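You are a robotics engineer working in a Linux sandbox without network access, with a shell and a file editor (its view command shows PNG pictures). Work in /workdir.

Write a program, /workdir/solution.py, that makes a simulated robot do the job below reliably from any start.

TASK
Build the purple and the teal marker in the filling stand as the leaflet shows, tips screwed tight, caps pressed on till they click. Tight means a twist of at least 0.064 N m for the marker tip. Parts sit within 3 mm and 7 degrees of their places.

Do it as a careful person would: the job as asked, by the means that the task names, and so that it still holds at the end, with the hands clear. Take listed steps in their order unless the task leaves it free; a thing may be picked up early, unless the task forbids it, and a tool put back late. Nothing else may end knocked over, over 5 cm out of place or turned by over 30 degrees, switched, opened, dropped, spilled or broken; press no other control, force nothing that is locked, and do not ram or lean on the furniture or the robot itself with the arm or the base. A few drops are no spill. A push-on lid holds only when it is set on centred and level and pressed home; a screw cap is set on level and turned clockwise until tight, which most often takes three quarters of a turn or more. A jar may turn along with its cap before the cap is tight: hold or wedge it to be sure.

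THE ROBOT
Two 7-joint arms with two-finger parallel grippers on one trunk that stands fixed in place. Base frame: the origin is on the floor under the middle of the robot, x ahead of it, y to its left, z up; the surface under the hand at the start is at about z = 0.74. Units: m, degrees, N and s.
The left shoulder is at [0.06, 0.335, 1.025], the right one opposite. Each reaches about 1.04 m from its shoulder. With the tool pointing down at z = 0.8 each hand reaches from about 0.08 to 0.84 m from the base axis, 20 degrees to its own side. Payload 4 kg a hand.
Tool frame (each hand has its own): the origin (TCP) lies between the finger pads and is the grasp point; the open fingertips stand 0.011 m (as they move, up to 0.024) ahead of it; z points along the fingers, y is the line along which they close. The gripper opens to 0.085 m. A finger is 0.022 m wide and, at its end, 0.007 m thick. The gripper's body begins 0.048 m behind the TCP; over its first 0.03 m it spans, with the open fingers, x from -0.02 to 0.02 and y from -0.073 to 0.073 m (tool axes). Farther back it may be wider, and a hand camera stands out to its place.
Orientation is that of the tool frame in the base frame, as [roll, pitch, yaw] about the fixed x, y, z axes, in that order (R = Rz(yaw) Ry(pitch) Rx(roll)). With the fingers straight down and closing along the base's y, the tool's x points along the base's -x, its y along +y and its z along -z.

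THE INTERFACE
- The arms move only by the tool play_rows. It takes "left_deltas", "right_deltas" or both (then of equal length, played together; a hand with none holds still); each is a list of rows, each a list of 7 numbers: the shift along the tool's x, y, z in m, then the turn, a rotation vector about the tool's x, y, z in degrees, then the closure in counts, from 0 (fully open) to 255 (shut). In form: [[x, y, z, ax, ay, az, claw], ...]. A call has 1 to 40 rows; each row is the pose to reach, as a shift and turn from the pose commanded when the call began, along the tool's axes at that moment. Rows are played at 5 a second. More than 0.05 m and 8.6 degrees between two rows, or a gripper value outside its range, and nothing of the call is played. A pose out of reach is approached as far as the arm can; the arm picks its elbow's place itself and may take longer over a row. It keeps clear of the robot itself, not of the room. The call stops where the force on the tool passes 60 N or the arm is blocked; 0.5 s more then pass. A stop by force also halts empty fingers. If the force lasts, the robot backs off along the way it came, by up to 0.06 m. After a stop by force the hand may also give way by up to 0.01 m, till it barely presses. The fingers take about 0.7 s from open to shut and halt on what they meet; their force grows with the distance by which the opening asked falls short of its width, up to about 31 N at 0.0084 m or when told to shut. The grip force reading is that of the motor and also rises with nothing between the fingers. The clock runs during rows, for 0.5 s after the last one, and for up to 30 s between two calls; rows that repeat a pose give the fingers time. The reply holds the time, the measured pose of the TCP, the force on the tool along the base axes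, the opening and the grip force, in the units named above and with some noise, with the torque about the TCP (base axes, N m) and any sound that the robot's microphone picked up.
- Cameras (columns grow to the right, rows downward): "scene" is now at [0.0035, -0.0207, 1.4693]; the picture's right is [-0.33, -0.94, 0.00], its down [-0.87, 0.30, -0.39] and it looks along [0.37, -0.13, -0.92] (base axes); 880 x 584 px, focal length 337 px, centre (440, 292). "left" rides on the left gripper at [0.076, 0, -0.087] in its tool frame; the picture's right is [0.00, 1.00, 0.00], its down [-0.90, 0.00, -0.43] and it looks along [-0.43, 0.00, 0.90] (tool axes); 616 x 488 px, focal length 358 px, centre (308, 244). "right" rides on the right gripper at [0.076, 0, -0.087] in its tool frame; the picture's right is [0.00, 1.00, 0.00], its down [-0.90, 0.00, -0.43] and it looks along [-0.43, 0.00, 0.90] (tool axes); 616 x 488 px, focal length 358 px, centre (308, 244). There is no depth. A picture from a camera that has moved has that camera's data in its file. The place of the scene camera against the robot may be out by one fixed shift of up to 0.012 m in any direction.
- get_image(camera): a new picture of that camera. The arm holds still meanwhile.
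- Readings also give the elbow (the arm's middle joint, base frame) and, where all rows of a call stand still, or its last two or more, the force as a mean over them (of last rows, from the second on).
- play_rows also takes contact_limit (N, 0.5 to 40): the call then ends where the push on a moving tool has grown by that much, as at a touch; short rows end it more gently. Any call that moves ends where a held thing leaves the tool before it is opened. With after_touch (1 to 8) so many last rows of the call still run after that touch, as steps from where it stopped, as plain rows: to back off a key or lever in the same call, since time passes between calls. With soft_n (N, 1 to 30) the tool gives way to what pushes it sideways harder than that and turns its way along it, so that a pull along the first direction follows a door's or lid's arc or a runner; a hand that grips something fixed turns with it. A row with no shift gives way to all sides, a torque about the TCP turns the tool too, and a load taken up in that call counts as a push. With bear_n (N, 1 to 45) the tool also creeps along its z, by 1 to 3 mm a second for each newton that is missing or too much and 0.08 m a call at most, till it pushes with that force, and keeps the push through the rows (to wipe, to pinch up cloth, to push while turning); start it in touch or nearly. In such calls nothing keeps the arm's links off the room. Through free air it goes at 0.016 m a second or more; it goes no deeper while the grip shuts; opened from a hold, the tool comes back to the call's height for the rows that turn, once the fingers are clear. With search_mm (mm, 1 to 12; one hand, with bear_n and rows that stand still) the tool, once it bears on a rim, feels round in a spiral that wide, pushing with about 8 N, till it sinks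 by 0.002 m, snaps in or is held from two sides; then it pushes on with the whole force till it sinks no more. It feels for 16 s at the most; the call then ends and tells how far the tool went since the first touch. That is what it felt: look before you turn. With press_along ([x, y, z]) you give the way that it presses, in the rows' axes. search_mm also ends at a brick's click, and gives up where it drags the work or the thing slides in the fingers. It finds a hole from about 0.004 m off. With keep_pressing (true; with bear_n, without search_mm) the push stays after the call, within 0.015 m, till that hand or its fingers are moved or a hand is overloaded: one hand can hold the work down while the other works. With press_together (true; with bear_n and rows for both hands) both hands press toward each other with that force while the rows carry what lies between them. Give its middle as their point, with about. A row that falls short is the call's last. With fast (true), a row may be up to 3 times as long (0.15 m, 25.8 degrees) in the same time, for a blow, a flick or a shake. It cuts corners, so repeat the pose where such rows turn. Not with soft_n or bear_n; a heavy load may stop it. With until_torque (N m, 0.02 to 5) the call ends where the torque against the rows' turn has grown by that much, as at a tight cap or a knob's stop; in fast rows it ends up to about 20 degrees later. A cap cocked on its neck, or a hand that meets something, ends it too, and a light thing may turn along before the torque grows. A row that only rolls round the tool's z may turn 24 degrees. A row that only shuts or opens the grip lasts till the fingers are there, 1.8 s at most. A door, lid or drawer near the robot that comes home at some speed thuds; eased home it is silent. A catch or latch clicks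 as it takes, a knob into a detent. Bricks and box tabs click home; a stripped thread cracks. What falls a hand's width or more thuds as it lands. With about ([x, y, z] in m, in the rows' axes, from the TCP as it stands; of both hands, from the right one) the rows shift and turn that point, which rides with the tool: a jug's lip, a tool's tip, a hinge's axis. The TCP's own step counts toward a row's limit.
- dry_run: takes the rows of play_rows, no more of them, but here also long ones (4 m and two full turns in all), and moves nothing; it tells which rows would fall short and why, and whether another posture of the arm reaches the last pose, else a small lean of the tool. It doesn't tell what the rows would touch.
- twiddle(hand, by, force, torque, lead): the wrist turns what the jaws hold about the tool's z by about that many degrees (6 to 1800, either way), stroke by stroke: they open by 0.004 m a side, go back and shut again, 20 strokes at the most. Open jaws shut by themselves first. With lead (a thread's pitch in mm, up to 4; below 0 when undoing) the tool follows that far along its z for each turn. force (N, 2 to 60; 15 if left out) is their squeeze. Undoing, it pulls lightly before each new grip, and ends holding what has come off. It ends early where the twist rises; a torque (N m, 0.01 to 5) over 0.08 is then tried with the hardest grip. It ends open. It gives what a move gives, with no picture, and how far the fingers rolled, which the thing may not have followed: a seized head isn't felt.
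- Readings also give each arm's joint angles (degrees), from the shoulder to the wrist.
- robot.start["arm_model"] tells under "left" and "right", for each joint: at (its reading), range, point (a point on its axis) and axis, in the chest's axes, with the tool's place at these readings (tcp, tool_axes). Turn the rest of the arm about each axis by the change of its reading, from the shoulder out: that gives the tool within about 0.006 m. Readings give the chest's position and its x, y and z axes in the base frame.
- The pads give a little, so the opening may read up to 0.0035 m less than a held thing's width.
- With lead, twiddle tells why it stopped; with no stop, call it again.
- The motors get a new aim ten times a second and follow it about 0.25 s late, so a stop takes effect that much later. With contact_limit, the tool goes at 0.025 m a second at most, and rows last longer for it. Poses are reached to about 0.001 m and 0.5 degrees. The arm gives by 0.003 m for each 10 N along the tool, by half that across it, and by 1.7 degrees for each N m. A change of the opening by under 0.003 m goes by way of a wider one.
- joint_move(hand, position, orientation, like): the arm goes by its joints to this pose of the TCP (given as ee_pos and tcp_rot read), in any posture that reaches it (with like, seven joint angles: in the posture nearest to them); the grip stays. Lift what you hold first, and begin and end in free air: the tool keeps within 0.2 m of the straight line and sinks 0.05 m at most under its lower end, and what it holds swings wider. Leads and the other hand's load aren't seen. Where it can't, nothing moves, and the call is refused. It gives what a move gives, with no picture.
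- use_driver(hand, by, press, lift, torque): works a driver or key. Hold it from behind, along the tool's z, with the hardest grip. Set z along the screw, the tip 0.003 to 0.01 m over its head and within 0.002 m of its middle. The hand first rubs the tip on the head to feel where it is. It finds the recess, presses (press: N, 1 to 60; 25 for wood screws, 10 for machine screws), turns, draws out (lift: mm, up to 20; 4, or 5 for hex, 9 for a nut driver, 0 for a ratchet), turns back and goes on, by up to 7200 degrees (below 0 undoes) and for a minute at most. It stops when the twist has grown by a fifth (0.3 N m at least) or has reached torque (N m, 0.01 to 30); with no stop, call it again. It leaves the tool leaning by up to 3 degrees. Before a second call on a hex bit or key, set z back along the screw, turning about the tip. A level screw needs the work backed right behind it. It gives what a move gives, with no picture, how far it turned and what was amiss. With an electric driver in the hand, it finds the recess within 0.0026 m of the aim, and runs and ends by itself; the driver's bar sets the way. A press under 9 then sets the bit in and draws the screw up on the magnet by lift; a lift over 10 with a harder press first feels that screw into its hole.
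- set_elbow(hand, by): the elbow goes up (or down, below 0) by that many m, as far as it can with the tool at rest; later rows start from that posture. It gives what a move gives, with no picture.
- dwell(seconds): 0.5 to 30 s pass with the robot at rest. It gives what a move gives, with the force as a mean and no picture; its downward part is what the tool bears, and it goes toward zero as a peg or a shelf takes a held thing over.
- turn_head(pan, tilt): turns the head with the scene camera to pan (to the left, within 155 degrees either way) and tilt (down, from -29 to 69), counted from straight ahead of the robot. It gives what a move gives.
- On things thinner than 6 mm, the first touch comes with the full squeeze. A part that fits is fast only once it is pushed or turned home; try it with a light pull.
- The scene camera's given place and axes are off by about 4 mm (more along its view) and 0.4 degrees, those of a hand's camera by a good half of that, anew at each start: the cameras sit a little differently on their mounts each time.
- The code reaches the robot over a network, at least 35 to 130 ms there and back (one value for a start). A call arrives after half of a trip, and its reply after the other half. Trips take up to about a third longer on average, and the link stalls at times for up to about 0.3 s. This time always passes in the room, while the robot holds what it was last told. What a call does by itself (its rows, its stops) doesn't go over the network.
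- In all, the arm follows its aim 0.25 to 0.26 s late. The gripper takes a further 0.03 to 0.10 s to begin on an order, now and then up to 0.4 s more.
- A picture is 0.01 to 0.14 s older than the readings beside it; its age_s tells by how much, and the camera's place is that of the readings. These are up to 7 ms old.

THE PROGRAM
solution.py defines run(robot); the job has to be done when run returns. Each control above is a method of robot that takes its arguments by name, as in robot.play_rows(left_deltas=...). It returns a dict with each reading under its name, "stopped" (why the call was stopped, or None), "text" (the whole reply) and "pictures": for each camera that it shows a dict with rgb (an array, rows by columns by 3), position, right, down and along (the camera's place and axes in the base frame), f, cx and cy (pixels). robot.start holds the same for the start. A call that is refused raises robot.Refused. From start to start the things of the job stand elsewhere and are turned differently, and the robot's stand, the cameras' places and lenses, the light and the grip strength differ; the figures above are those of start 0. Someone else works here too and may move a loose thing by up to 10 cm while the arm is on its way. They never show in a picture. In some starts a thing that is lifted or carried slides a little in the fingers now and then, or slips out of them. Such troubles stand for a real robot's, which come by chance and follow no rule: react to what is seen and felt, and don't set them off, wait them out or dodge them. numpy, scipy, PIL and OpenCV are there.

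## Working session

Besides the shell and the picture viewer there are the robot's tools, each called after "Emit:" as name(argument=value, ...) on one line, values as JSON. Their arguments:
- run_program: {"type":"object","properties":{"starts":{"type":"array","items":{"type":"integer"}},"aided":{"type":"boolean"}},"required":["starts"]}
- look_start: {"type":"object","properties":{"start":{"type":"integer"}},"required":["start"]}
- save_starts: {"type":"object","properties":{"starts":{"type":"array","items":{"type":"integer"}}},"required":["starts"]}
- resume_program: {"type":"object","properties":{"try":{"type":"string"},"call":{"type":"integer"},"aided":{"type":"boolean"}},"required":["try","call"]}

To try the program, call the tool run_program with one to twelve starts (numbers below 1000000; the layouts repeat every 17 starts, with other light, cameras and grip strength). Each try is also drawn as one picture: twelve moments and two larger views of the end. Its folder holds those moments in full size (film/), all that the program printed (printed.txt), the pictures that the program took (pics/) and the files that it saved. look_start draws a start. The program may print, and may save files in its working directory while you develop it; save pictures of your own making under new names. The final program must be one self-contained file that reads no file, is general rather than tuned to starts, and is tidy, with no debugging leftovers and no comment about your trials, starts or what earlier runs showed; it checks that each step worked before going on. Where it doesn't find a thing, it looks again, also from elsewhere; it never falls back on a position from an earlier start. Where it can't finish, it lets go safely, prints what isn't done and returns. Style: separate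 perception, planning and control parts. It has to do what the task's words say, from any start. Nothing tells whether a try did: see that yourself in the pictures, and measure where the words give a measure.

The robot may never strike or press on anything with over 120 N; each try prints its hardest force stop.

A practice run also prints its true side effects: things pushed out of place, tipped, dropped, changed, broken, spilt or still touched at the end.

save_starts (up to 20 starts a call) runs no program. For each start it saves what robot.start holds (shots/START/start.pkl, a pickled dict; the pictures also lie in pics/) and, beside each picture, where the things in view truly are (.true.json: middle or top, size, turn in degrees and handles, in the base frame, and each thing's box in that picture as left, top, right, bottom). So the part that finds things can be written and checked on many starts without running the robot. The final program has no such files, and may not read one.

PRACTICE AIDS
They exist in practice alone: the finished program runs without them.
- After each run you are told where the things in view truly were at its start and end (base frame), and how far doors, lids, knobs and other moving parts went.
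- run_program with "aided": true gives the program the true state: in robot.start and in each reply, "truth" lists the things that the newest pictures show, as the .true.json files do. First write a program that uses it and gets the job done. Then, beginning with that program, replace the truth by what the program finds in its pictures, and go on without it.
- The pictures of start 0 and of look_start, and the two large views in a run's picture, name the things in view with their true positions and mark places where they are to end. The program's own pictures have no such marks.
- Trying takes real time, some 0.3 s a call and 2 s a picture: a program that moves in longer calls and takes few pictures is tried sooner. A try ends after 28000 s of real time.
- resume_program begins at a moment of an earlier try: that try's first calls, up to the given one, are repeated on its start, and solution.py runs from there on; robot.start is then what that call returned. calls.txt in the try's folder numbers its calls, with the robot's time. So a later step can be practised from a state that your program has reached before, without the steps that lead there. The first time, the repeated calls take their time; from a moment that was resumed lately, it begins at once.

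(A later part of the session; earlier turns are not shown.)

```bash
cd /workdir; cat src/41_paths.py src/42_planning.py
```

```text
# ======================================================================================
# Planning: what the arms reach, and their ways from pose to pose
# ======================================================================================

SIDE_SIGN = {"left": 1.0, "right": -1.0}
UPPER_ARM, FOREARM = 0.4208, 0.3143
MAX_STRETCH = 0.715
BLOCKED = 100.0            # the cost of what can't be done
MARGINS = ((0.002, BLOCKED), (0.005, 6.0), (0.009, 2.0), (0.014, 0.7))    # and of coming so close


def other_side(side):
    return "left" if side == "right" else "right"


def parking_spot(side):
    return 0.28, SIDE_SIGN[side] * 0.34


def shoulder(side):
    return np.array([0.06, SIDE_SIGN[side] * 0.335, 1.025])


def wrist(tool):
    return tool[:3, 3] - WRIST_BEHIND_TCP * tool[:3, 2]


def top_elbow(side, tool):
    """Where the elbow is when it stands as high as it can."""
    reach = wrist(tool) - shoulder(side)
    stretch, way = np.linalg.norm(reach), unit(reach)
    along = min((UPPER_ARM ** 2 - FOREARM ** 2 + stretch ** 2) / (2 * stretch), UPPER_ARM - 1e-4)
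    return shoulder(side) + along * way + np.sqrt(UPPER_ARM ** 2 - along ** 2) * unit(UP - way * way[2])


@dataclass
class Posture:
    """How an arm stands at a tool pose when its elbow is up."""
    stretch: float     # from shoulder to wrist
    twist: float       # of the forearm
    bend: float        # of the wrist
    roll: float        # of the hand
    room: float        # between the forearm's ends and the mast of the head or the parked hand
    flare: float       # how far those ends stand out sideways beyond the shoulder
    lead: float        # how far the wrist is from standing right over the shoulder

    @classmethod
    def at(cls, side, tool):
        reach, elbow = wrist(tool) - shoulder(side), top_elbow(side, tool) - shoulder(side)
        forearm, pointing = unit(reach - elbow), tool[:3, 2]
        hinge = unit(cross(forearm, pointing))
        return cls(np.linalg.norm(reach), angle_about(forearm, unit(cross(elbow, forearm)), hinge),
                   np.degrees(np.arccos(np.clip(forearm @ pointing, -1.0, 1.0))),
                   angle_about(-pointing, hinge, -tool[:3, 1]),
                   min(np.linalg.norm((shoulder(side) + end)[:2] - post) for end in (elbow, reach)
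                       for post in ((0.0, 0.0), parking_spot(other_side(side)))),
                   max(SIDE_SIGN[side] * end[1] for end in (elbow, reach)), np.linalg.norm(reach[:2]))

    def cost(self):
        """Zero for an easy posture, about one near a limit."""
        shares = np.array([(self.stretch - 0.67) / (MAX_STRETCH - 0.67), (0.36 - self.stretch) / 0.06,
                           (abs(self.twist) - 60) / 55, (40 - self.bend) / 18, (self.bend - 94) / 18,
                           (abs(self.roll) - 100) / 50, (0.22 - self.room) / 0.06,
                           (self.flare - 0.03) / 0.045, (0.25 - self.lead) / 0.06])
        return BLOCKED if shares.max() > 1 else np.maximum(shares, 0).sum()


def drawn_in(side, tool):
    """The pose, moved level toward the shoulder as far as it takes to be in reach."""
    def fits(pose):
        posture = Posture.at(side, pose)
        return posture.stretch <= MAX_STRETCH + 0.005 and posture.bend <= 114

    inward = unit((shoulder(side) - wrist(tool)) * [1, 1, 0])
    for distance in np.arange(0.0, 0.25, 0.005):
        pose = shift(*inward * distance) @ tool
        if fits(pose):
            break
    return pose


def tool_pose(position, yaw, pointing=-UP):
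    """The tool pointing a given way. At yaw 0 the camera is on the robot's side of the hand."""
    return placed(swing(-UP, pointing) @ turn(z=yaw) @ POINTING_DOWN, position)


def tool_yaw(tool):
    return heading((swing(tool[:3, 2], -UP) @ tool)[:3, 0] * -1)


def tool_tilt(tool):
    return np.degrees(np.arccos(np.clip(-tool[2, 2], -1.0, 1.0)))


def parking_pose(side):
    return tool_pose([*parking_spot(side), 1.06], 180)


class Obstacles:
    """What one hand has to keep clear of: the table, the things on it and the parked other hand."""

    def __init__(self, scene, things, side):
        self.table = scene.table
        heights = scene.clutter.copy()
        parked = transform(parking_pose(other_side(side)), lathe((0.11, -0.5), (0.11, 0.0)))
        solids = [corners for thing in things for corners in thing.solids()]
        for corners in [*solids, parked]:
            under = footprint(corners)
            heights[under] = np.maximum(heights[under], corners[:, 2].max() - scene.table)
        self.floor = max([scene.table + 0.09] + [corners[:, 2].max() for corners in solids]) + 0.02
        widened = [cv2.dilate(heights, disc(round(margin / CELL))) for margin, _ in MARGINS]
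        self.maps = [np.where(wide > 0, wide + 0.4 * margin, 0.0)
                     for wide, (margin, _) in zip(widened, MARGINS)]

    def cost(self, tool, points):
        """How close the points (tool frame) come to anything. Only the pads may skim the table."""
        spots = transform(tool, points)
        heights, under = spots[:, 2] - self.table, cell_under(spots)
        body = heights[points[:, 2] < -0.02].min()
        return max([cost * np.any(heights < tops[under]) for tops, (_, cost) in zip(self.maps, MARGINS)]
                   + [cost * (body < margin + 0.004) for margin, cost in MARGINS])

    def above(self, side, tool, points):
        """The pose, raised as far as it takes to be over everything."""
        lowest = transform(tool, points)[:, 2].min()
        for height in max(self.floor - lowest, 0.0) + np.arange(0.0, 0.13, 0.03):
            pose = drawn_in(side, raised(tool, height))
            if not self.cost(pose, points):
                break
        return pose


def straight(start, goal, step=0.03, angle=8.0):
    """Evenly spaced poses after the start, up to the goal."""
    distance, rotation = gap(start, goal)
    count = int(max(np.ceil(distance / step), np.ceil(rotation / angle), 1))
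    return [blend(start, goal, (i + 1) / count) for i in range(count)]


def sweep(side, start, goal, points, floor, yaw_change, upright, inward):
    """Poses from over the start to over the goal that keep the points (tool frame) over the floor
    height. On the way the tool may stand more upright and swerve inward, toward the shoulder."""
    count = int(max(np.linalg.norm(goal[:2, 3] - start[:2, 3]) / 0.04, abs(yaw_change) / 7,
                    (tool_tilt(start) + tool_tilt(goal)) / 8)) + 1
    poses = []
    for share in np.linspace(0, 1, count + 1):
        midway = np.sqrt(4 * share * (1 - share))
        position = (1 - share) * start[:3, 3] + share * goal[:3, 3]
        position += inward * midway * unit((shoulder(side) - position) * [1, 1, 0])
        pointing = unit((1 - share) * start[:3, 2] + share * goal[:3, 2] - upright * midway ** 2 * UP)
        poses.append(tool_pose(position, tool_yaw(start) + share * yaw_change, pointing))
    height = floor - min((points @ pose[2, :3]).min() for pose in poses)
    return [drawn_in(side, raised(pose, max(height - pose[2, 3], 0.0))) for pose in poses]


def wrist_follows(side, poses, roll):
    """Whether the arm can go through the poses, beginning with the hand at this roll."""
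    postures = [Posture.at(side, pose) for pose in poses]
    rolls = np.unwrap([posture.roll for posture in postures], period=360)
    rolls += 360 * np.round((roll - rolls[0]) / 360)
    return (abs(rolls[-1]) < 175 and np.abs(rolls).max() < max(175, abs(rolls[0]) + 5)
            and all(posture.bend > 12 and abs(posture.twist) < 140 and posture.stretch > 0.27
                    and posture.room > 0.12 and posture.flare < 0.08 and posture.lead > 0.16
                    for posture in postures[1:]))


def route(side, start, roll, goal, points, obstacles):
    """The clearest way up from the start, over everything, and down to the goal. None if the arm
    has no way there."""
    short = wrap(tool_yaw(goal) - tool_yaw(start))
    best, least = None, np.inf
    for extra, inward, upright, yaw_change in itertools.product(
            (0.0, 0.06), (0.0, 0.08), (0.0, 1.0), (short, short - np.copysign(360, short))):
        poses = sweep(side, start, goal, points, obstacles.floor + extra, yaw_change, upright, inward)
        if wrist_follows(side, poses, roll):
            costs = [obstacles.cost(pose, points) for pose in poses]
            if sum(costs) < least:
                best, least = [*poses, goal], sum(costs)
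            if not any(costs[1:-1]):
                break
    return best


def first_possible(side, poses):
    return min(poses, key=lambda tool: Posture.at(side, tool).cost() >= BLOCKED)


def camera_over(side, spot, yaw, table):
    """The tool pose, at about this yaw, from which its camera looks straight down on a spot."""
    def pose(change):
        tool = turn(z=yaw + change) @ swing(transform(POINTING_DOWN, CAMERA_AXIS), -UP) @ POINTING_DOWN
        return drawn_in(side, placed(tool, [*spot, table + 0.40] - transform(tool, CAMERA_IN_TOOL)))

    return first_possible(side, map(pose, (0, -30, 30, -60, 60, -90, 90)))


def camera_toward(side, point, roll, distance, lean=(0.0, 0.0)):
    """The tool pose, at about this roll, from which its camera looks at a point. The lean makes
    the tool point away from the shoulder and to the left of that."""
    def pose(share, ahead, outward):
        way = [lean[0] + ahead, share * lean[1] + SIDE_SIGN[side] * outward, -1.0]
        tool = tool_pose(np.zeros(3), away - 180 + roll, unit(transform(turn(z=away), way)))
        in_tool = CAMERA_IN_TOOL + distance * CAMERA_AXIS
        return drawn_in(side, placed(tool, point - transform(tool, in_tool)))

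    away = heading(point - shoulder(side))
    return first_possible(side, itertools.starmap(pose, itertools.product(
        (1.0, 0.5, 0.0), (0.0, 0.25, -0.25), (0.0, 0.25))))


# Where the camera looks down on the table: x, y and the yaw of the left hand (the right mirrors it).
SURVEY_SPOTS = ((0.45, -0.10, 90), (0.58, 0.14, 90), (0.62, 0.06, 180),
                (0.62, -0.24, 180), (0.47, -0.22, 180), (0.42, 0.08, 180))
FURTHER_SPOTS = ((0.36, 0.14, 120), (0.36, -0.05, 150), (0.36, -0.27, 240),
                 (0.60, -0.32, 210), (0.70, -0.08, 150), (0.62, 0.18, 150))
# From where it looks at the stand to learn how it sits on its mount: roll, distance and lean.
CALIBRATION_VIEWS = ((-100, 0.25, (0.1, -0.6)), (-35, 0.25, (0.1, 0.6)),
                     (35, 0.25, (0.1, -0.6)), (100, 0.25, (0.1, 0.6)))


# ======================================================================================
# Planning: how a part is taken and where it is set
# ======================================================================================

LEANS = (0, 12, 24, 35, 45, 55, 70, 90, 110, 135, 180)    # of the tool against the part's axis
MAX_LEAN = 55              # with more, a part has to be laid down and taken anew
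MAX_TAKING_TILT = 46
PLAY = 0.016               # how much wider than a part the fingers open
NARROW_PLAY = 0.007        # and where there is little room
FLOOR_GAP = 0.002          # between the fingertips and what a part lies on
APPROACH = 0.11            # how far over a part the hand stops to look
STAGING_COST = 5.0
HAND_CHANGE_COST = 1.5


@dataclass(frozen=True, eq=False)
class Move:
    """A place where a hand takes or leaves a part."""
    cost: float = np.inf
    side: str = None
    tool: np.ndarray = None
    part: Part = None          # as it rests there
    spin: float = None         # about the marker's axis, if the part goes into the marker
    play: float = PLAY


def cheapest(moves):
    return min(moves, key=lambda move: move.cost, default=Move())


def grip(kind, lean, lying, offset=0.0):
    """The tool's pose in the frame of a part that it takes at a lean."""
    sine, cosine = np.sin(np.radians(lean)), np.cos(np.radians(lean))
    reach = fingertip_reach(kind.width)
    direct = abs(lean) <= MAX_LEAN
    along = (kind.front + reach * cosine + PAD_HALF_WIDTH * abs(sine) if direct
             else kind.waist + offset + 0.018 * cosine)
    across = (reach * abs(sine) / 2 if direct and not lying else
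              reach * abs(sine) + PAD_HALF_WIDTH * abs(cosine) - kind.width / 2 + FLOOR_GAP)
    return shift(x=np.sign(lean) * across, z=along) @ turn(y=lean) @ POINTING_DOWN


def grips(kind, lying, direct):
    """The grips to choose from, each with a cost of its own."""
    for lean in sorted({wrap(sign * lean) for lean in LEANS for sign in (1, -1)}, key=abs):
        if abs(lean) <= MAX_LEAN:
            end_on = kind is CARTRIDGE and 20 < lean < 50     # the camera could not tell its tilt
            yield grip(kind, lean, lying), 0.5 * (lying and lean < 0) + 3 * end_on
        elif not direct:
            for offset in (0.0, -0.022, 0.022) if lying and kind.length > 0.08 else (0.0,):
                yield grip(kind, lean, lying, offset), 40 * abs(offset)


def setting_pose(held, target, guard):
    """The tool pose that brings a held part to a target pose, or as near as the fingertips can
    while they stay over the guard height."""
    tool = target @ inverse(held.pose)
    lowest = transform(tool, fingertips(held.kind.width))[:, 2].min()
    return raised(tool, max(guard - lowest, 0.0))


def seating_pose(held, stand, spin):
    """The tool pose that sets a held part into its marker, and the part as it comes to rest."""
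    kind = held.kind
    target = raised(stand.seat(*held.key).pose, kind.landing - kind.seat) @ turn(z=spin)
    return setting_pose(held, target, stand.pose[2, 3] + kind.guard), held.at(target)


def free_spots(obstacles, count=2):
    """The roomiest spots of the table within easy reach."""
    room = cv2.distanceTransform((obstacles.maps[0] == 0).view(np.uint8), cv2.DIST_L2, 5) * CELL
    spots = lattice((0.36, 0.56), (-0.26, 0.10), (obstacles.table,) * 2, 0.02)
    merits = np.minimum(room[cell_under(spots)], 0.11) - 0.05 * np.linalg.norm(
        spots[:, :2] - (0.46, -0.12), axis=1)
    for _ in range(count):
        best = spots[np.argmax(merits)]
        merits[np.linalg.norm(spots - best, axis=1) < 0.08] = -1
        if room[cell_under(best)] > 0.05:
            yield best


class Planner:
    """Plans the way of one part into its marker, by way of the table if no grip serves for both
    taking and setting it."""

    def __init__(self, scene, key, busy_side):
        self.scene, self.key, self.busy_side = scene, key, busy_side
        self.kind, self.colour = key
        things = scene.things(without=key)
        without_marker = [scene.stand.with_marker(self.colour, []), *things[1:]]
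        self.obstacles = {side: Obstacles(scene, things, side) for side in SIDE_SIGN}
        self.seat_obstacles = {side: Obstacles(scene, without_marker, side) for side in SIDE_SIGN}
        self.points = {play: hand_points(self.kind.width + play) for play in (PLAY, NARROW_PLAY)}
        self.onward_costs = {}

    def cost(self, side, tool, obstacles, rise=APPROACH, play=PLAY):
        """What it costs a hand to come down to a pose and to leave it again."""
        strain = max(Posture.at(side, pose).cost() for pose in (tool, raised(tool, rise)))
        return strain if strain >= BLOCKED else strain + obstacles[side].cost(tool, self.points[play])

    def seating(self, side, held):
        """The best way to set a held part into its marker."""
        def move(spin):
            tool, part = seating_pose(held, self.scene.stand, spin)
            if tool_tilt(tool) > MAX_LEAN + 12:
                return Move()
            rise = max(self.kind.mouth - self.kind.landing + 0.035, 0.06)
            return Move(self.cost(side, tool, self.seat_obstacles, rise), side, tool, part, spin)

        return cheapest(map(move, self.kind.spins))

    def rests(self):
        """Ways to leave the part on the table."""
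        for spot, way in itertools.product(free_spots(self.obstacles["right"]), range(0, 180, 45)):
            for part in resting_parts(self.kind, self.colour, spot[2], way):
                if part.lying() or (way == 0 and self.kind is not CARTRIDGE):
                    yield part.at(shift(*(spot - part.middle())[:2]) @ part.pose)

    @cached_property
    def stages(self):
        """The ways to leave the part on the table, with the cost of going on from there."""
        return [(part, self.best_grip(part, direct=True).cost + part.lying())
                for part in self.rests()]

    def laying(self, side, held, stages):
        """The best way to set a held part on the table."""
        def moves():
            for part, cost in stages:
                for spin in (0, 180) if part.lying() else self.kind.spins:
                    target = part.pose @ turn(z=spin)
                    tool = setting_pose(held, target, self.scene.table + FLOOR_GAP / 2)
                    fall = (tool @ held.pose - target)[2, 3]
                    if tool_tilt(tool) < MAX_LEAN + 12 and fall < 0.02 and cost < BLOCKED:
                        yield Move(cost + 500 * fall + self.cost(side, tool, self.obstacles),
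                                   side, tool, held.at(target))

        return cheapest(moves())

    def onward(self, side, held, direct=False):
        """The best thing to do with a held part."""
        move = self.seating(side, held)
        if direct or move.cost < STAGING_COST:
            return move
        return cheapest([move, self.laying(
            side, held, [(part, cost + STAGING_COST) for part, cost in self.stages])])

    def taking(self, part):
        """The best way to take a resting part."""
        move = self.best_grip(part, direct=True)
        return move if move.cost < STAGING_COST else self.best_grip(part, direct=False)

    def best_grip(self, part, direct):
        best, lying = Move(), part.lying()
        for side, (hold, own_cost), spin, play in itertools.product(
                SIDE_SIGN, grips(self.kind, lying, direct), (0, 180) if lying else self.kind.spins,
                (PLAY, NARROW_PLAY)):
            resting = part.at(part.pose @ turn(z=spin))
            tool = resting.pose @ hold
            cost = (own_cost + HAND_CHANGE_COST * (side != self.busy_side) + 2.5 * (play != PLAY)
                    + (tool_tilt(tool) / 40) ** 2)
            if tool_tilt(tool) > MAX_TAKING_TILT or cost >= best.cost:
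                continue
            cost += self.cost(side, tool, self.obstacles, play=play)
            if cost < min(best.cost, BLOCKED):
                case = (side, hold.tobytes(), direct)
                if case not in self.onward_costs:
                    self.onward_costs[case] = self.onward(side, part.at(inverse(hold)), direct).cost
                best = cheapest([best, Move(cost + self.onward_costs[case], side, tool, resting,
                                            play=play)])
        return best

    def from_above(self, part, hold, turning=False):
        """The best upright tool pose on a part in its marker; a turning hand needs room all round."""
        def moves():
            for side in SIDE_SIGN:
                tools = [part.pose @ turn(z=spin) @ hold for spin in ANY_SPIN]
                room = max(self.seat_obstacles[side].cost(tool, self.points[PLAY]) for tool in tools)
                for tool in tools:
                    yield Move(self.cost(side, tool, self.seat_obstacles, 0.04) + turning * room
                               + HAND_CHANGE_COST * (side != self.busy_side)
                               + abs(Posture.at(side, tool).roll) / 300, side, tool, part)

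        return cheapest(moves())
```

```bash
cd /workdir; cat src/50_arm.py; sed -n 1,200p src/60_job.py
```

```text
# ======================================================================================
# Control: one arm
# ======================================================================================

TOUCH = 4.0                # N: the push at which a gentle move ends
FIRM_TOUCH = 10.0          # N: enough for a chamfer to guide a part in
SNAP_FORCE = 12.0          # N
SCREWING_GRIP = 10.0       # N: the pads slip on a tight tip before the stand turns along
TIGHT_TORQUE = 0.12        # N m, with a good margin over what the tip needs


class Trouble(Exception):
    """A step did not go as planned."""


class BadGrip(Trouble):
    """It is in doubt how a part sits in the fingers."""


class Arm:
    """Moves one hand to poses in the base frame and takes its pictures."""

    def __init__(self, robot, side):
        self.robot, self.side = robot, side
        self.claw = 0.0
        self.load = None       # the part between the fingers, with its pose in the tool frame
        self.snaps = 0         # how often something has been heard to snap home
        self.read(robot.start)
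        self.camera = Camera(robot.start["pictures"][side], self.pose)

    def read(self, reply):
        self.pose = shift(*reply[f"{self.side}_ee_pos"])
        self.pose[:3, :3] = Rotation.from_euler(
            "xyz", reply[f"{self.side}_tcp_rot"], degrees=True).as_matrix()
        self.opening = reply[f"{self.side}_opening"]
        self.elbow = np.array(reply[f"{self.side}_elbow"])
        self.roll = -SIDE_SIGN[self.side] * reply[f"{self.side}_joint angles"][6]
        self.snaps += "snap" in str(reply.get("heard"))
        return reply

    def look(self):
        picture = self.robot.get_image(camera=self.side)["pictures"][self.side]
        return View(picture, self.camera, self.pose, self.opening, self.load)

    def preview(self, tool):
        """A view that only tells what would be hidden at a tool pose."""
        return View(self.robot.start["pictures"][self.side], self.camera, tool, self.opening, self.load)

    def points(self):
        """Points all over the hand and its load, in the tool frame."""
        points = hand_points(max(self.opening, FULL_OPENING * (1 - self.claw / 255)))
        return np.vstack([points, self.load.corners()]) if self.load else points

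    def holds(self, kind):
        return -0.0045 < self.opening - kind.width < 0.003

    def play(self, poses, **options):
        """Plays one call from the measured pose, and sees whether the load is still there."""
        steps = [inverse(self.pose) @ pose for pose in poses]
        rows = [[*step[:3, 3].tolist(), *turn_vector(step).tolist(), self.claw] for step in steps]
        reply = self.read(self.robot.play_rows(**{f"{self.side}_deltas": rows}, **options))
        if self.load and (reply["stopped"] or not self.holds(self.load.kind)):
            self.read(self.robot.dwell(seconds=0.5))
            if not self.holds(self.load.kind):
                self.load = None
                raise Trouble("it slipped out of the fingers")
        return reply

    def keep_elbow_up(self):
        """The elbow wanders as the hand rolls; it must not swing out into the room."""
        top = top_elbow(self.side, self.pose)
        outward = SIDE_SIGN[self.side] * (self.elbow - top)[1] > 0
        if np.linalg.norm(self.elbow - top) > (0.05 if outward else 0.10):
            self.read(self.robot.set_elbow(hand=self.side, by=float(top[2] - self.elbow[2] + 0.01)))

    def follow(self, poses, slack=0.02):
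        """Goes through the poses in free air, with a pause for the elbow in long turns.
        It may fall short of the last one by the slack."""
        dense, last = [], self.pose
        for pose in poses:
            dense += straight(last, pose, 0.04, 7.5)
            last = pose
        while dense:
            dense[:1] = straight(self.pose, dense[0], 0.045, 8.2)
            count = 1
            while count < min(len(dense), 39) and np.all(np.less(gap(self.pose, dense[count]), (0.2, 55))):
                count += 1
            leg, dense = dense[:count], dense[count:]
            reply = self.play(leg if dense else leg + leg[-1:])
            distance, angle = gap(self.pose, leg[-1])
            if reply["stopped"] or max(distance, angle / 300) > (0.02 if dense else slack):
                raise Trouble(f"the {self.side} arm stopped short ({reply['stopped']})")
            if len(leg) > 3:
                self.keep_elbow_up()

    def settle(self, goal, tolerance=0.0005):
        """Goes to a pose nearby as exactly as the joints allow."""
        for _ in range(4):
            distance, angle = gap(self.pose, goal)
            if distance < tolerance and angle < 0.6:
                break
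            self.follow([goal])

    def creep(self, goal, step=0.003, limit=TOUCH):
        """Goes slowly toward a pose until it touches something. Returns the reply."""
        poses = straight(self.pose, goal, max(step, gap(self.pose, goal)[0] / 38))
        return self.play([*poses, goal], contact_limit=limit)

    def rise(self, height):
        """Goes straight up, slowly at first."""
        start = straight(self.pose, raised(self.pose, min(height, 0.03)), 0.006)
        self.follow([*start, drawn_in(self.side, raised(self.pose, height))])

    def bear_down(self, force, **options):
        """Pushes straight down on what the load touches. Returns the reply."""
        down = (-UP @ self.pose[:3, :3]).tolist()
        return self.play([self.pose] * 8, bear_n=force, press_along=down, **options)

    def set_opening(self, opening):
        """Sets the opening for the next move."""
        self.claw = float(np.clip(255 * (1 - opening / FULL_OPENING), 0, 255))

    def grasp(self, part):
        self.set_opening(0.0)
        self.play([self.pose] * 3)
        if not self.holds(part.kind):
            raise Trouble("the fingers did not close on it")
        self.load = between_pads(part.at(inverse(self.pose) @ part.pose))

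    def release(self, kind):
        self.load = None
        self.set_opening(kind.width + PLAY - 0.002)
        self.play([self.pose] * 3)

    def twiddle(self, angle):
        """Screws in what stands between the fingers. Returns whether it went tight, and the turn."""
        reply = self.read(self.robot.twiddle(hand=self.side, by=float(angle), force=SCREWING_GRIP,
                                             torque=TIGHT_TORQUE, lead=1000 * THREAD_PITCH))
        self.set_opening(self.opening)
        return "torque asked for" in (reply["stopped"] or ""), abs(reply["fingers rolled"])


# ======================================================================================
# Control: the job
# ======================================================================================

MAX_TROUBLES = 7           # for one part
MAX_STEPS = 24
HEIGHT_TOLERANCE = 0.002


class Job:
    def __init__(self, robot):
        self.robot = robot
        self.arms = {side: Arm(robot, side) for side in SIDE_SIGN}
        self.arm = self.arms["left"]
        self.scene = Scene(NOMINAL_TABLE, np.full(GRID, 0.15, np.float32), None, {})
        self.surveyed = False      # whether the scene can be trusted
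        self.watchful = True       # whether any change in view calls for a new survey
        self.bad_grip = False      # whether the held part had better be laid down and taken anew
        self.fast = set()          # the tips that went tight and the caps that were pressed home
        self.finished = set()

    # ---- moving about ----

    def obstacles(self):
        return Obstacles(self.scene, self.scene.things(), self.arm.side)

    def travel(self, goal, slack=0.02):
        arm = self.arm
        poses = route(arm.side, arm.pose, arm.roll, goal, arm.points(), self.obstacles())
        if poses is None:
            raise Trouble(f"the {arm.side} arm has no way there")
        arm.keep_elbow_up()
        arm.follow(poses, slack)

    def look_from(self, pose):
        arm = self.arm
        if not arm.load:
            arm.set_opening(FULL_OPENING)
        self.travel(self.obstacles().above(arm.side, pose, arm.points()), slack=0.07)
        return arm.look()

    def use(self, side):
        """Parks the one hand to work with the other."""
        if side != self.arm.side:
            self.travel(parking_pose(self.arm.side))
            self.arm = self.arms[side]
        if self.scene.stand and not self.arm.camera.calibrated:
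            self.calibrate_camera([])
        return self.arm

    # ---- looking ----

    def look_down(self, spots):
        side = self.arm.side
        return [self.look_from(camera_over(side, (x, y), SIDE_SIGN[side] * yaw, self.scene.table))
                for x, y, yaw in spots]

    def calibrate_camera(self, views):
        scene, arm = self.scene, self.arm
        views = views + [self.look_from(camera_toward(arm.side, scene.stand.middle(), *place))
                         for place in CALIBRATION_VIEWS]
        known_height = any(other.camera.calibrated for other in self.arms.values())
        stand = calibrate(arm.camera, scene.stand, views, scene.loose.values(), known_height)
        if not arm.camera.calibrated:
            raise Trouble("the stand is not where it was")
        scene.stand, scene.table = stand, stand.pose[2, 3] - STAND_SIZE[2]

    def survey(self, needed):
        """Finds the stand, the loose parts and the clutter. Looks further if it misses the stand
        or the needed part."""
        scene, arm = self.scene, self.arm
        views, stand, earlier = [], None, scene.clutter if scene.stand else TALL
        for spots in (SURVEY_SPOTS, FURTHER_SPOTS):
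            views += self.look_down(spots)
            stand = find_stand(views, scene.table, scene.stand.built if scene.stand else ())
            if stand is None:
                continue
            scene.stand, scene.loose = stand, {}
            if not arm.camera.calibrated:
                scene.clutter = map_clutter(views, scene.table, scene.things(), earlier)
                self.calibrate_camera(views)
            if not self.knows(needed):
                scene.stand = find_on_marker(needed, views, scene.stand) or scene.stand
            wanted = [key for key in itertools.product(BUILD_ORDER, COLOURS) if not self.knows(key)]
            scene.loose = find_parts(wanted, views, scene.stand)
            scene.clutter = map_clutter(views, scene.table, scene.things(), earlier)
            if self.knows(needed):
                self.surveyed = True
                return
        raise Trouble("it is not to be seen" if stand else "the stand is not to be seen")

    def watch(self, view, near):
        """Checks that the things are still where they were. One doubt for each part is followed up."""
        if self.watchful and scene_changed(self.scene, view, near):
            self.watchful = False
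            raise Trouble("something has been moved")

    def check_load(self, view):
        """Sees how the part sits in the fingers. Returns whether it has slid by much."""
        held = track_held(view)
        if held is None:
            raise BadGrip("it is not to be seen in the fingers")
        distance, angle = gap(self.arm.load.pose, held.pose)
        self.arm.load = view.load = held
        return distance > 0.004 or angle > 4

    def lookout(self, tool, colour):
        """A pose near the given one from which the hand and its load leave a marker in view."""
        arm, obstacles, points = self.arm, self.obstacles(), self.arm.points()

        def merit(pose):
            distance, angle = gap(tool, pose)
            seen = visibility(arm.preview(pose), self.scene.stand, colour)
            return min(seen, 300) - 1000 * distance - 2 * angle

        steps = [(turn(z=way) @ shift(x=distance))[:3, 3]
                 for distance in (0.04, 0.08) for way in range(0, 360, 45)]
        others = [obstacles.above(arm.side, shift(*step) @ pose, points)
                  for pose in (tool, tool_pose(tool[:3, 3], tool_yaw(tool))) for step in steps]
        return max([tool, *(pose for pose in others if Posture.at(arm.side, pose).cost() < BLOCKED
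                            and not obstacles.cost(pose, points))], key=merit)

    def check_marker(self, colour, views):
        stand, fit = fit_marker(self.scene.stand, colour, views, self.scene.loose.values())
        if fit.good():
            self.scene.stand = stand
        elif fit.expected.sum() > 40:
            raise Trouble("the stand is not where it was")

    def inspect(self, key):
        """Looks at the top part of a marker from two sides. Returns how far it stands over its seat."""
        (kind, colour), scene, arm = key, self.scene, self.arm
        top = scene.stand.marker(colour)[-1]
        rolls = (45, -45) if arm.roll > 0 else (-45, 45)
        views = [self.look_from(camera_toward(arm.side, top.middle(), roll, 0.20)) for roll in rolls]
        stand = measure_top(scene.stand, colour, views, scene.loose.values())
        if stand is None:
            if not any(is_missing(scene.stand.with_marker(colour, []), colour, view, ()) for view in views):
                scene.stand = scene.stand.with_marker(colour, scene.stand.marker(colour)[:-1])
            raise Trouble("it is not on its marker")
        scene.stand = stand
        return stand.height_of(stand.marker(colour)[-1]) - kind.seat

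    # ---- taking and setting ----

    def take(self, move):
        arm, scene, part = self.use(move.side), self.scene, move.part
        hold = inverse(part.pose) @ move.tool
        views = []

        def look_again():
            views.append(arm.look())
            found = track_resting(part, views, scene.things(without=part.key))
            if found is None:
                raise Trouble("it is not where it was")
            scene.loose[part.key] = found
            return found

        arm.set_opening(part.kind.width + move.play)
        self.travel(raised(move.tool, APPROACH))
        part = look_again()
        self.watch(views[0], part.middle())
        lowest = transform(part.pose @ hold, fingertips(arm.opening))[:, 2].min()
        hover = min(part.corners()[:, 2].max() - lowest + 0.012, APPROACH)
        arm.follow([raised(part.pose @ hold, hover)])
        part = look_again()
        arm.settle(raised(part.pose @ hold, hover), tolerance=move.play / 7)
        if arm.creep(raised(part.pose @ hold, 0.002), step=0.005)["stopped"]:
            raise Trouble("the fingers met something on the way down")
        part = look_again()
        arm.settle(part.pose @ hold, tolerance=0.0008)
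        arm.grasp(part)
        del scene.loose[part.key]
        self.bad_grip = False
        arm.rise(0.04)

    def lay(self, move):
        """Sets the held part on the table, to take it with another grip."""
        arm, scene = self.arm, self.scene
        self.travel(raised(move.tool, APPROACH))
        view = arm.look()
        with suppress(BadGrip):
            if self.check_load(view):
                return
        self.watch(view, move.part.middle())
        tool = setting_pose(arm.load, move.part.pose, scene.table + FLOOR_GAP / 2)
        arm.follow([raised(tool, 0.02)])
        arm.creep(tool, step=0.002)
        if arm.pose[2, 3] > tool[2, 3] + 0.012:
            raise Trouble("it met something on the way down")
        arm.release(move.part.kind)
        scene.loose[move.part.key] = move.part
        arm.rise(0.06)

    def seat(self, move):
        """Sets the held part into its marker."""
        arm, scene = self.arm, self.scene
        kind, colour = move.part.key
```

```bash
cd /workdir; sed -n 200,400p src/60_job.py; cat dev/rec.py dev/hooks.py dev/drop.py; cat work/lib.py work/sm.sh work/ed.py
```

```text
        kind, colour = move.part.key

        def over(height):
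            """The tool pose with the part's foot at a height over the stand's top."""
            part = seating_pose(arm.load, scene.stand, move.spin)[1]
            return raised(part.pose @ inverse(arm.load.pose), height - kind.landing)

        def has_slid():
            views.append(arm.look())
            slid = self.check_load(views[-1])
            self.check_marker(colour, views)
            self.watch(views[-1], move.part.middle())
            return slid

        views = []
        top = max(corners[:, 2].max() for corners in
                  scene.stand.with_marker(other_colour(colour), []).solids()) - scene.stand.pose[2, 3]
        self.travel(self.lookout(over(top + 0.03), colour))
        if has_slid():
            return
        if gap(arm.pose, over(top + 0.03))[0] > 0.02:
            self.travel(over(top + 0.02))
        arm.settle(over(top + 0.01), tolerance=0.001)
        if has_slid():
            return
        arm.settle(over(kind.mouth + 0.003))
        snaps = arm.snaps
        self.insert(seating_pose(arm.load, scene.stand, move.spin)[0], kind)
        if kind is CAP and arm.snaps > snaps:
            self.fast.add(move.part.key)
        arm.release(kind)
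        part = seating_pose(move.part.at(np.eye(4)), scene.stand, move.spin)[1]
        scene.stand = scene.stand.with_marker(colour, [*scene.stand.marker(colour), part])
        arm.rise(0.06)

    def insert(self, goal, kind):
        """Lowers the held part to the goal. If it stands on the rim, it feels for the way in."""
        arm = self.arm

        def outside():
            return arm.pose[2, 3] - goal[2, 3] > (kind.mouth - kind.landing) / 2

        arm.creep(goal, step=0.0025, limit=FIRM_TOUCH)
        if outside():
            arm.bear_down(6, search_mm=4)
        if outside():
            arm.creep(raised(arm.pose, goal[2, 3] - arm.pose[2, 3]), step=0.0025, limit=FIRM_TOUCH)
        if outside():
            raise BadGrip("it does not go in")
        if kind is CAP:
            arm.bear_down(SNAP_FORCE)

    # ---- fastening ----

    def screw(self, key, planner):
        """Screws a tip that has been set on until it is tight."""
        scene, colour = self.scene, key[1]
        hold = grip(TIP, 0, False)
        move = planner.from_above(scene.stand.marker(colour)[-1], hold, turning=True)
        arm = self.come_over(move, TIP.width + 0.010, 0.05)
        tip = scene.stand.marker(colour)[-1]
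        tool = placed(move.tool, (tip.pose @ hold)[:3, 3])
        arm.settle(raised(tool, 0.028), tolerance=0.0015)
        if arm.creep(tool, step=0.005)["stopped"]:
            raise Trouble("the fingers met something on the way down")
        arm.settle(tool)
        left = 360 * ((scene.stand.height_of(tip) - TIP.seat) / THREAD_PITCH + 1)
        tight = False
        while left > 30 and not tight:
            tight, rolled = arm.twiddle(left)
            left -= max(rolled, 90)
        if tight:
            self.fast.add(key)
        arm.release(TIP)
        arm.rise(0.06)

    def press(self, key, planner):
        """Presses a part home with the shut fingers."""
        (kind, colour), scene = key, self.scene
        hold = shift(z=kind.length + fingertip_reach(0.0)) @ POINTING_DOWN
        move = planner.from_above(scene.stand.marker(colour)[-1], hold)
        arm = self.come_over(move, 0.0, 0.04)
        tool = placed(move.tool, (scene.stand.seat(*key).pose @ hold)[:3, 3])
        arm.settle(raised(tool, move.tool[2, 3] - tool[2, 3] + 0.006))
        arm.creep(tool)
        if kind is CAP:
            arm.bear_down(18)
            self.fast.add(key)
        arm.rise(0.05)

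    def come_over(self, move, opening, height):
        """Brings an empty hand over a marker and sees exactly where that stands."""
        if move.cost >= BLOCKED:
            raise Trouble("no hand can get at it from above")
        arm = self.use(move.side)
        arm.set_opening(opening)
        self.travel(drawn_in(arm.side, raised(move.tool, height)))
        self.check_marker(move.part.colour, [arm.look()])
        return arm

    # ---- the job ----

    def advance(self, key):
        """Does the next step for one part."""
        if not (self.surveyed and self.knows(key) or self.arm.load and self.bad_grip):
            self.survey(key)
        kind, arm = key[0], self.arm
        planner = Planner(self.scene, key, arm.side)
        if any(part.key == key for part in self.scene.stand.built):
            if kind is TIP:
                self.screw(key, planner)
            if self.inspect(key) < HEIGHT_TOLERANCE and (key in self.fast or kind in (BARREL, CARTRIDGE)):
                self.finished.add(key)
            elif kind is not TIP:
                self.press(key, Planner(self.scene, key, self.arm.side))
            return
        move = planner.onward(arm.side, arm.load) if arm.load else planner.taking(self.scene.loose[key])
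        if arm.load and self.bad_grip:
            move = cheapest([planner.laying(arm.side, arm.load, planner.stages),
                             replace(move, cost=move.cost + BLOCKED / 2)])
        if move.cost >= BLOCKED:
            raise Trouble("there is no room for the hand")
        if not arm.load:
            self.take(move)
        elif move.spin is None:
            self.lay(move)
        else:
            self.seat(move)

    def knows(self, key):
        parts = [*self.scene.loose.values(), *self.scene.stand.built, self.arm.load]
        return any(part and part.key == key for part in parts)

    def back_off(self):
        """Gets the hand clear after some trouble."""
        arm = self.arm
        with suppress(Trouble, self.robot.Refused):
            if not arm.load:
                arm.set_opening(min(arm.opening + 0.012, FULL_OPENING))
                arm.play([arm.pose] * 2)
            arm.rise(0.07)

    def fit_part(self, key):
        troubles = 0
        self.watchful = True
        for _ in range(MAX_STEPS):
            try:
                self.advance(key)
            except (Trouble, self.robot.Refused) as trouble:
                print(f"{key[1]} {key[0].name}: {trouble}")
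                troubles += 1
                self.bad_grip |= isinstance(trouble, BadGrip)
                self.surveyed = False
                self.back_off()
            if key in self.finished or troubles >= MAX_TROUBLES:
                break
        if self.arm.load:
            self.let_go()

    def let_go(self):
        """Leaves the held part on a free spot of the table."""
        arm = self.arm
        for _ in range(3):
            with suppress(Trouble, self.robot.Refused):
                if arm.load:
                    planner = Planner(self.scene, arm.load.key, arm.side)
                    move = planner.laying(arm.side, arm.load, [(part, 0) for part in planner.rests()])
                    if move.cost < BLOCKED:
                        self.lay(move)

    def difficulty(self, key):
        part = self.scene.loose.get(key)
        return Planner(self.scene, key, self.arm.side).taking(part).cost if part else BLOCKED

    def build(self):
        """Takes the leaflet's steps in order. In each, the part that is easier to get at comes first."""
        with suppress(Trouble, self.robot.Refused):
            self.use("right")
            self.survey((BARREL, COLOURS[0]))
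        colours = COLOURS
        for kind in BUILD_ORDER:
            for colour in sorted(colours, key=lambda colour: self.difficulty((kind, colour))):
                self.fit_part((kind, colour))
            colours = [colour for colour in colours if (kind, colour) in self.finished]
        with suppress(Trouble, self.robot.Refused):
            self.travel(parking_pose(self.arm.side))


def run(robot):
    job = Job(robot)
    job.build()
    missing = [f"{colour} {kind.name}" for kind in BUILD_ORDER for colour in COLOURS
               if (kind, colour) not in job.finished]
    print(f"Not done: {', '.join(missing)}." if missing else "Both markers are built.")


# ---- development only ----
import pickle as _pk, time as _tm, traceback as _tb, builtins as _bi
np.set_printoptions(precision=4, suppress=True, linewidth=200)
_out = open('log.txt', 'w')
def dbg(*a): _bi.print(*a, file=_out, flush=True)
def print(*a): dbg('>>>', *a); _bi.print(*a)
class _Rec:
    def __init__(s, robot):
        s._r = robot; s.start = robot.start; s.Refused = robot.Refused; s.log = [('start', {}, s._slim(robot.start))]; s.last = robot.start; s.truth = {}; s.side = 'right'; globals()['REC'] = s
    def _slim(s, r):
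        r = dict(r); r['pictures'] = {c: {k: v for k, v in p.items() if k != 'rgb'} for c, p in r.get('pictures', {}).items()}; return r
    def __getattr__(s, name):
        f = getattr(s._r, name)
        def call(**k):
            r = f(**k); s.log.append((name, k, s._slim(r)))
            if 'time' in r: s.last = r
            if name == 'get_image': s.truth = r.get('truth', [])
            extra = [l for l in r['text'].split('\n') if not l.startswith(('left_', 'right_', 'time', 'chest', 'head pan', 'left joints allow', 'right joints allow'))]
            side = s.side = s.side if name == 'dwell' else 'left' if 'left_deltas' in k or k.get('hand') == 'left' or k.get('camera') == 'left' else 'right'
            if name not in ('get_image', 'dry_run'):
                dbg('  #%d %s t=%s' % (len(s.log) - 1, name, r.get('time')), side[0], len(k.get(side + '_deltas', [])), {a: b for a, b in k.items() if 'deltas' not in a} or '', r[side + '_ee_pos'], r[side + '_tcp_rot'], 'F', r[side + '_contact_force'], 'w', r[side + '_opening'], 'J', [round(j) for j in r[side + '_joint angles']], 'E', [round(j, 2) for j in r[side + '_elbow']], r['stopped'] or '', extra or '')
            elif name == 'dry_run':
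                if 'every row' not in r['text']: dbg('  #%d dry' % (len(s.log) - 1), r['text'][:300])
            else: dbg('  #%d picture' % (len(s.log) - 1), k['camera'])
            return r
        return call
    def save(s): _pk.dump(s.log, open('log.pkl', 'wb'))
_run = run
def run(robot):
    r = _Rec(robot)
    try: _run(r)
    except Exception: print(_tb.format_exc())
    finally: r.save()


# ---- development only: log what perception and planning decide ----
def _mm(v): return (np.asarray(v) * 1e3).round(1)
def _wrap(owner, name, show):
    f = getattr(owner, name) if not isinstance(owner, dict) else owner[name]
    def g(*a, **k):
        t = _tm.process_time(); r = f(*a, **k)
        try: dbg('* %s (%.1fs)' % (name, _tm.process_time() - t), show(r, *a, **k))
        except Exception as e: dbg('* %s hook error %r' % (name, e))
        return r
    if isinstance(owner, dict): owner[name] = g
    else: setattr(owner, name, g)
def _mv(m):
    if m.tool is None: return 'none'
    h = inverse(m.tool) @ m.part.pose
    return 'cost %.1f %s %s tool %s yaw %.0f tilt %.0f lean %.0f spin %s lying %s %s' % (m.cost, m.side, m.part, _mm(m.tool[:3, 3]), tool_yaw(m.tool), tool_tilt(m.tool), np.degrees(np.arctan2(h[0, 2], -h[2, 2])), m.spin, m.part.lying(), {k: round(float(v), 2) for k, v in vars(Posture.at(m.side, m.tool)).items()})
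def _pre(name, show):
    f = getattr(Job, name)
    def g(self, *a, **k):
        dbg('== %s' % name, show(*a, **k)); return f(self, *a, **k)
    setattr(Job, name, g)
for _n in ('take', 'lay', 'seat'): _pre(_n, _mv)
_pre('come_over', lambda m, *a: _mv(m))
for _n in ('survey', 'screw', 'press', 'inspect'): _pre(_n, lambda k, *a: k[1] + ' ' + k[0].name)
_G = globals()
_NAMES={'barrel':'marker barrel','cartridge':'ink cartridge','tip':'marker tip','cap':'marker cap'}
def _true(p, R=np.eye(3)):
    T = [t for t in REC.truth if t['name'] == _NAMES[p.kind.name]]
    if not T: return ''
    t = min(T, key=lambda t: np.linalg.norm(np.array(t['centre']) - p.middle()))
    return 'TRUE-EST %s tilt %s/%.0f' % (_mm((np.array(t['centre']) - p.middle()) @ R), t['tilt'], np.degrees(np.arccos(np.clip(p.pose[2, 2], -1, 1))))
_wrap(_G, 'find_stand', lambda r, *a: r and (_mm(r.middle()), round(heading(r.pose[:3, 0]), 1)))
_wrap(_G, 'calibrate', lambda r, c, *a: (c.calibrated, _mm(r.middle()), _mm(c.mount[:3, 3]), round(c.edge_bias, 2)))
_wrap(_G, 'find_parts', lambda r, w, *a: ' | '.join('%s %s%s' % (p, _mm(p.middle()).round().astype(int), ' lying %.0f' % heading(p.pose[:3, 2]) if p.lying() else '') for p in r.values()) + ''.join(' MISSING %s %s' % (k[1], k[0].name) for k in w if k not in r))
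_wrap(_G, 'track_resting', lambda r, p, *a: r and (_mm(r.middle()), 'moved', _mm(r.middle() - p.middle()), round(gap(r.pose, p.pose)[1], 1), _true(r)))
_wrap(_G, 'track_held', lambda r, v, *a: r and ('foot', _mm(r.pose[:3, 3]), 'moved', _mm(r.pose[:3, 3] - v.load.pose[:3, 3]), turn_vector(r.pose @ inverse(v.load.pose)).round(1), _true(r.at(v.tool @ r.pose), v.tool[:3, :3])))
_wrap(_G, 'fit_marker', lambda r, s, c, *a, **k: (_mm(r[0].middle() - s.middle()), round(gap(r[0].pose, s.pose)[1], 2), 'seat', _mm(r[0].seat(CAP, c).pose[:2, 3]), r[1].matched, r[1].expected))
_wrap(_G, 'measure_top', lambda r, s, c, *a: r and ('over seat', _mm(r.height_of(r.marker(c)[-1]) - r.marker(c)[-1].kind.seat), _true(r.marker(c)[-1])))
MAX_TROUBLES = 4
_f0 = Job.insert
def _ins(self, goal, kind):
    dbg('-- insert goal', _mm(goal[:3, 3]), 'off', _mm(self.arm.pose[:3, 3] - goal[:3, 3]))
    try: return _f0(self, goal, kind)
    finally: dbg('-- inserted off', _mm(self.arm.pose[:3, 3] - goal[:3, 3]))
Job.insert = _ins
_got = []; _views = {}; _keep = []
def _dump(o):
    n = type(o).__name__
    if n == 'View': return ('View', _views[id(o)], o.tool, o.opening, _dump(o.load), o.camera.mount.copy(), o.camera.gains, o.camera.edge_bias)
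    if n == 'Part': return ('Part', o.kind.name, o.colour, o.pose, o.bare)
    if n == 'Kind': return ('Kind', o.name)
    if n == 'Stand': return ('Stand', o.pose, _dump(list(o.built)))
    if n == 'Scene': return ('Scene', o.table, o.clutter.astype(np.float16), _dump(o.stand), _dump(list(o.loose.values())))
    if n in ('list', 'tuple', 'dict_values'): return [_dump(x) for x in o]
    if n == 'dict': return [_dump(x) for x in o.values()]
    if n in ('Fit', 'Camera'): return None
    return o
_l0 = Arm.look
def _look(self):
    v = _l0(self); _views[id(v)] = len(REC.log) - 1; return v
Arm.look = _look
def _catch(n):
    f = _G[n]
    def g(*a, **k):
        d = _dump(a); r = f(*a, **k); _got.append((n, len(REC.log) - 1, d, _dump(r))); return r
    _G[n] = g
for _n in ('track_held', 'track_resting', 'fit_marker', 'measure_top', 'find_parts', 'find_stand', 'map_clutter', 'scene_changed'): _catch(_n)
_s0 = _Rec.save
def _save(s): _s0(s); _pk.dump(_got, open('caught.pkl', 'wb'))
_Rec.save = _save

# ---- development only: practise the recovery by letting go of each part once ----
_dropped = set(); _f1 = Arm.follow; _rng = []
def _follow(self, poses, *a, **k):
    if not _rng: _rng.append(np.random.default_rng(int(abs(self.pose[:3, 3].sum()) * 1e4) + DROP_SEED))
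    if self.load and self.load.key not in _dropped and self.load.kind.name in DROP_KINDS and _in_travel:
        _dropped.add(self.load.key); _f1(self, poses[:max(int(len(poses) * _rng[0].uniform(0.2, 0.95)), 1)])
        dbg('-- DROP', self.load, _mm((self.pose @ self.load.pose)[:3, 3]))
        self.set_opening(self.opening + 0.015); self.play([self.pose] * 3)
    _f1(self, poses, *a, **k)
Arm.follow = _follow
_in_travel = []; _t0 = Job.travel
def _travel(self, *a, **k):
    _in_travel.append(1)
    try: _t0(self, *a, **k)
    finally: _in_travel.pop()
Job.travel = _travel
DROP_KINDS = ('cartridge', 'tip', 'cap'); DROP_SEED = 0
MAX_TROUBLES = 4
import glob as _g
exec(''.join(open(f).read() for f in sorted(_g.glob('/workdir/src/[1-4]*.py'))))
from data import *
np.set_printoptions(precision=3,suppress=True,linewidth=170)
def tool_of(r,side):
    T=shift(*r[side+'_ee_pos']); T[:3,:3]=Rotation.from_euler('xyz',r[side+'_tcp_rot'],degrees=True).as_matrix(); return T
def views_of(log):
    cams={s:Camera(log[0][2]['pictures'][s],tool_of(log[0][2],s)) for s in ('left','right')}; V=[]; last=None
    for i,(n,k,r) in enumerate(log):
        if 'right_ee_pos' in r: last=r
        for s in ('left','right'):
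            if s in r['pictures'] and 'rgb' in r['pictures'][s]:
                v=View(r['pictures'][s],cams[s],tool_of(last,s),last[s+'_opening']); v.side=s; v.call=i; V.append(v)
    return cams,V
def draw(v,things,sc=1.0,crop=None,fingers=False,edges=None):
    im=(255*np.clip(v.rgb[:,:,::-1]/255,0,1)**0.6).astype(np.uint8).copy()
    if fingers: im[v.fingers,2]=120
    o=np.zeros(2)
    if crop is not None:
        c,h=crop; sc=sc/(2*h); o=np.array(c)-h; n=int(round(2*h*sc))
        im=cv2.warpAffine(im,np.array([[sc,0,-o[0]*sc],[0,sc,-o[1]*sc]]),(n,n),flags=cv2.INTER_CUBIC)
    else: im=cv2.warpAffine(im,np.array([[sc,0,0],[0,sc,0.]]),tuple((v.size*sc).astype(int)),flags=cv2.INTER_CUBIC)
    for p in silhouettes(v,things): cv2.polylines(im,[np.clip((p.polygon-o)*sc*16,-1e6,1e6).astype(np.int32)],True,(0,255,255),1,cv2.LINE_AA,4)
    if edges:
        for g in edges.groups:
            for p in (g[2]-o)*sc: cv2.circle(im,tuple(int(round(u)) for u in p),1,(0,0,255),-1)
    return im
def sheet(tiles,cols,name='/workdir/work/a.png'):
    tiles=list(tiles)
    while len(tiles)%cols: tiles.append(tiles[0]*0)
    cv2.imwrite(name,np.vstack([np.hstack(tiles[i:i+cols]) for i in range(0,len(tiles),cols)]))
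NAMES={'barrel':'marker barrel','cartridge':'ink cartridge','tip':'marker tip','cap':'marker cap'}
def caught(run,name):
    "-> list of (call, args, result) rebuilt with the current source"
    log=load_run(f'/workdir/runs/{run}'); K={k.name:k for k in BUILD_ORDER}
    def un(o):
        if isinstance(o,list): return [un(x) for x in o]
        if not isinstance(o,tuple): return o
        if o[0]=='Kind': return K[o[1]]
        if o[0]=='Part': return Part(K[o[1]],o[2],o[3],tuple(o[4]))
        if o[0]=='Stand': return Stand(o[1],tuple(un(o[2])))
        if o[0]=='Scene': return Scene(o[1],o[2],un(o[3]),{p.key:p for p in un(o[4])})
        c=Camera.__new__(Camera); c.mount,c.gains,c.edge_bias=o[5:8]; c.calibrated=True
        v=View(list(log[o[1]][2]['pictures'].values())[0],c,o[2],o[3],un(o[4])); v.call=o[1]; return v
    return [(i,un(a),un(r)) for n,i,a,r in pickle.load(open(f'/workdir/runs/{run}/caught.pkl','rb')) if n==name]
def mm(v): return (np.asarray(v)*1e3).round(1)
#!/bin/bash
# sm.sh run [width]: decisions and troubles only
awk '/^  #/{ if ($0 ~ /leant|thud|blocked|crack/) print; else last=$1; next} {print last, $0}' /workdir/runs/$1/log.txt | sed -E "s/play_rows //; s/np.float64//g; s/array//g; s/\{'stretch.*//; s/ +/ /g; s/\([0-9.]+s\) //; s/[()']//g; s/\[ /[/g; s/ ,/,/g; s/, / /g; s/; the commanded pose is now the measured one//g; s/ lying False//" | cut -c1-${2:-170}
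def sub(f,a,b,cnt=1):
    f='/workdir/'+f; s=open(f).read(); assert a in s,(f,a); open(f,'w').write(s.replace(a,b,cnt))
def between(f,a,b,new):
    f='/workdir/'+f; s=open(f).read(); i=s.index(a); j=s.index(b,i) if b else len(s); open(f,'w').write(s[:i]+new+s[j:])
```

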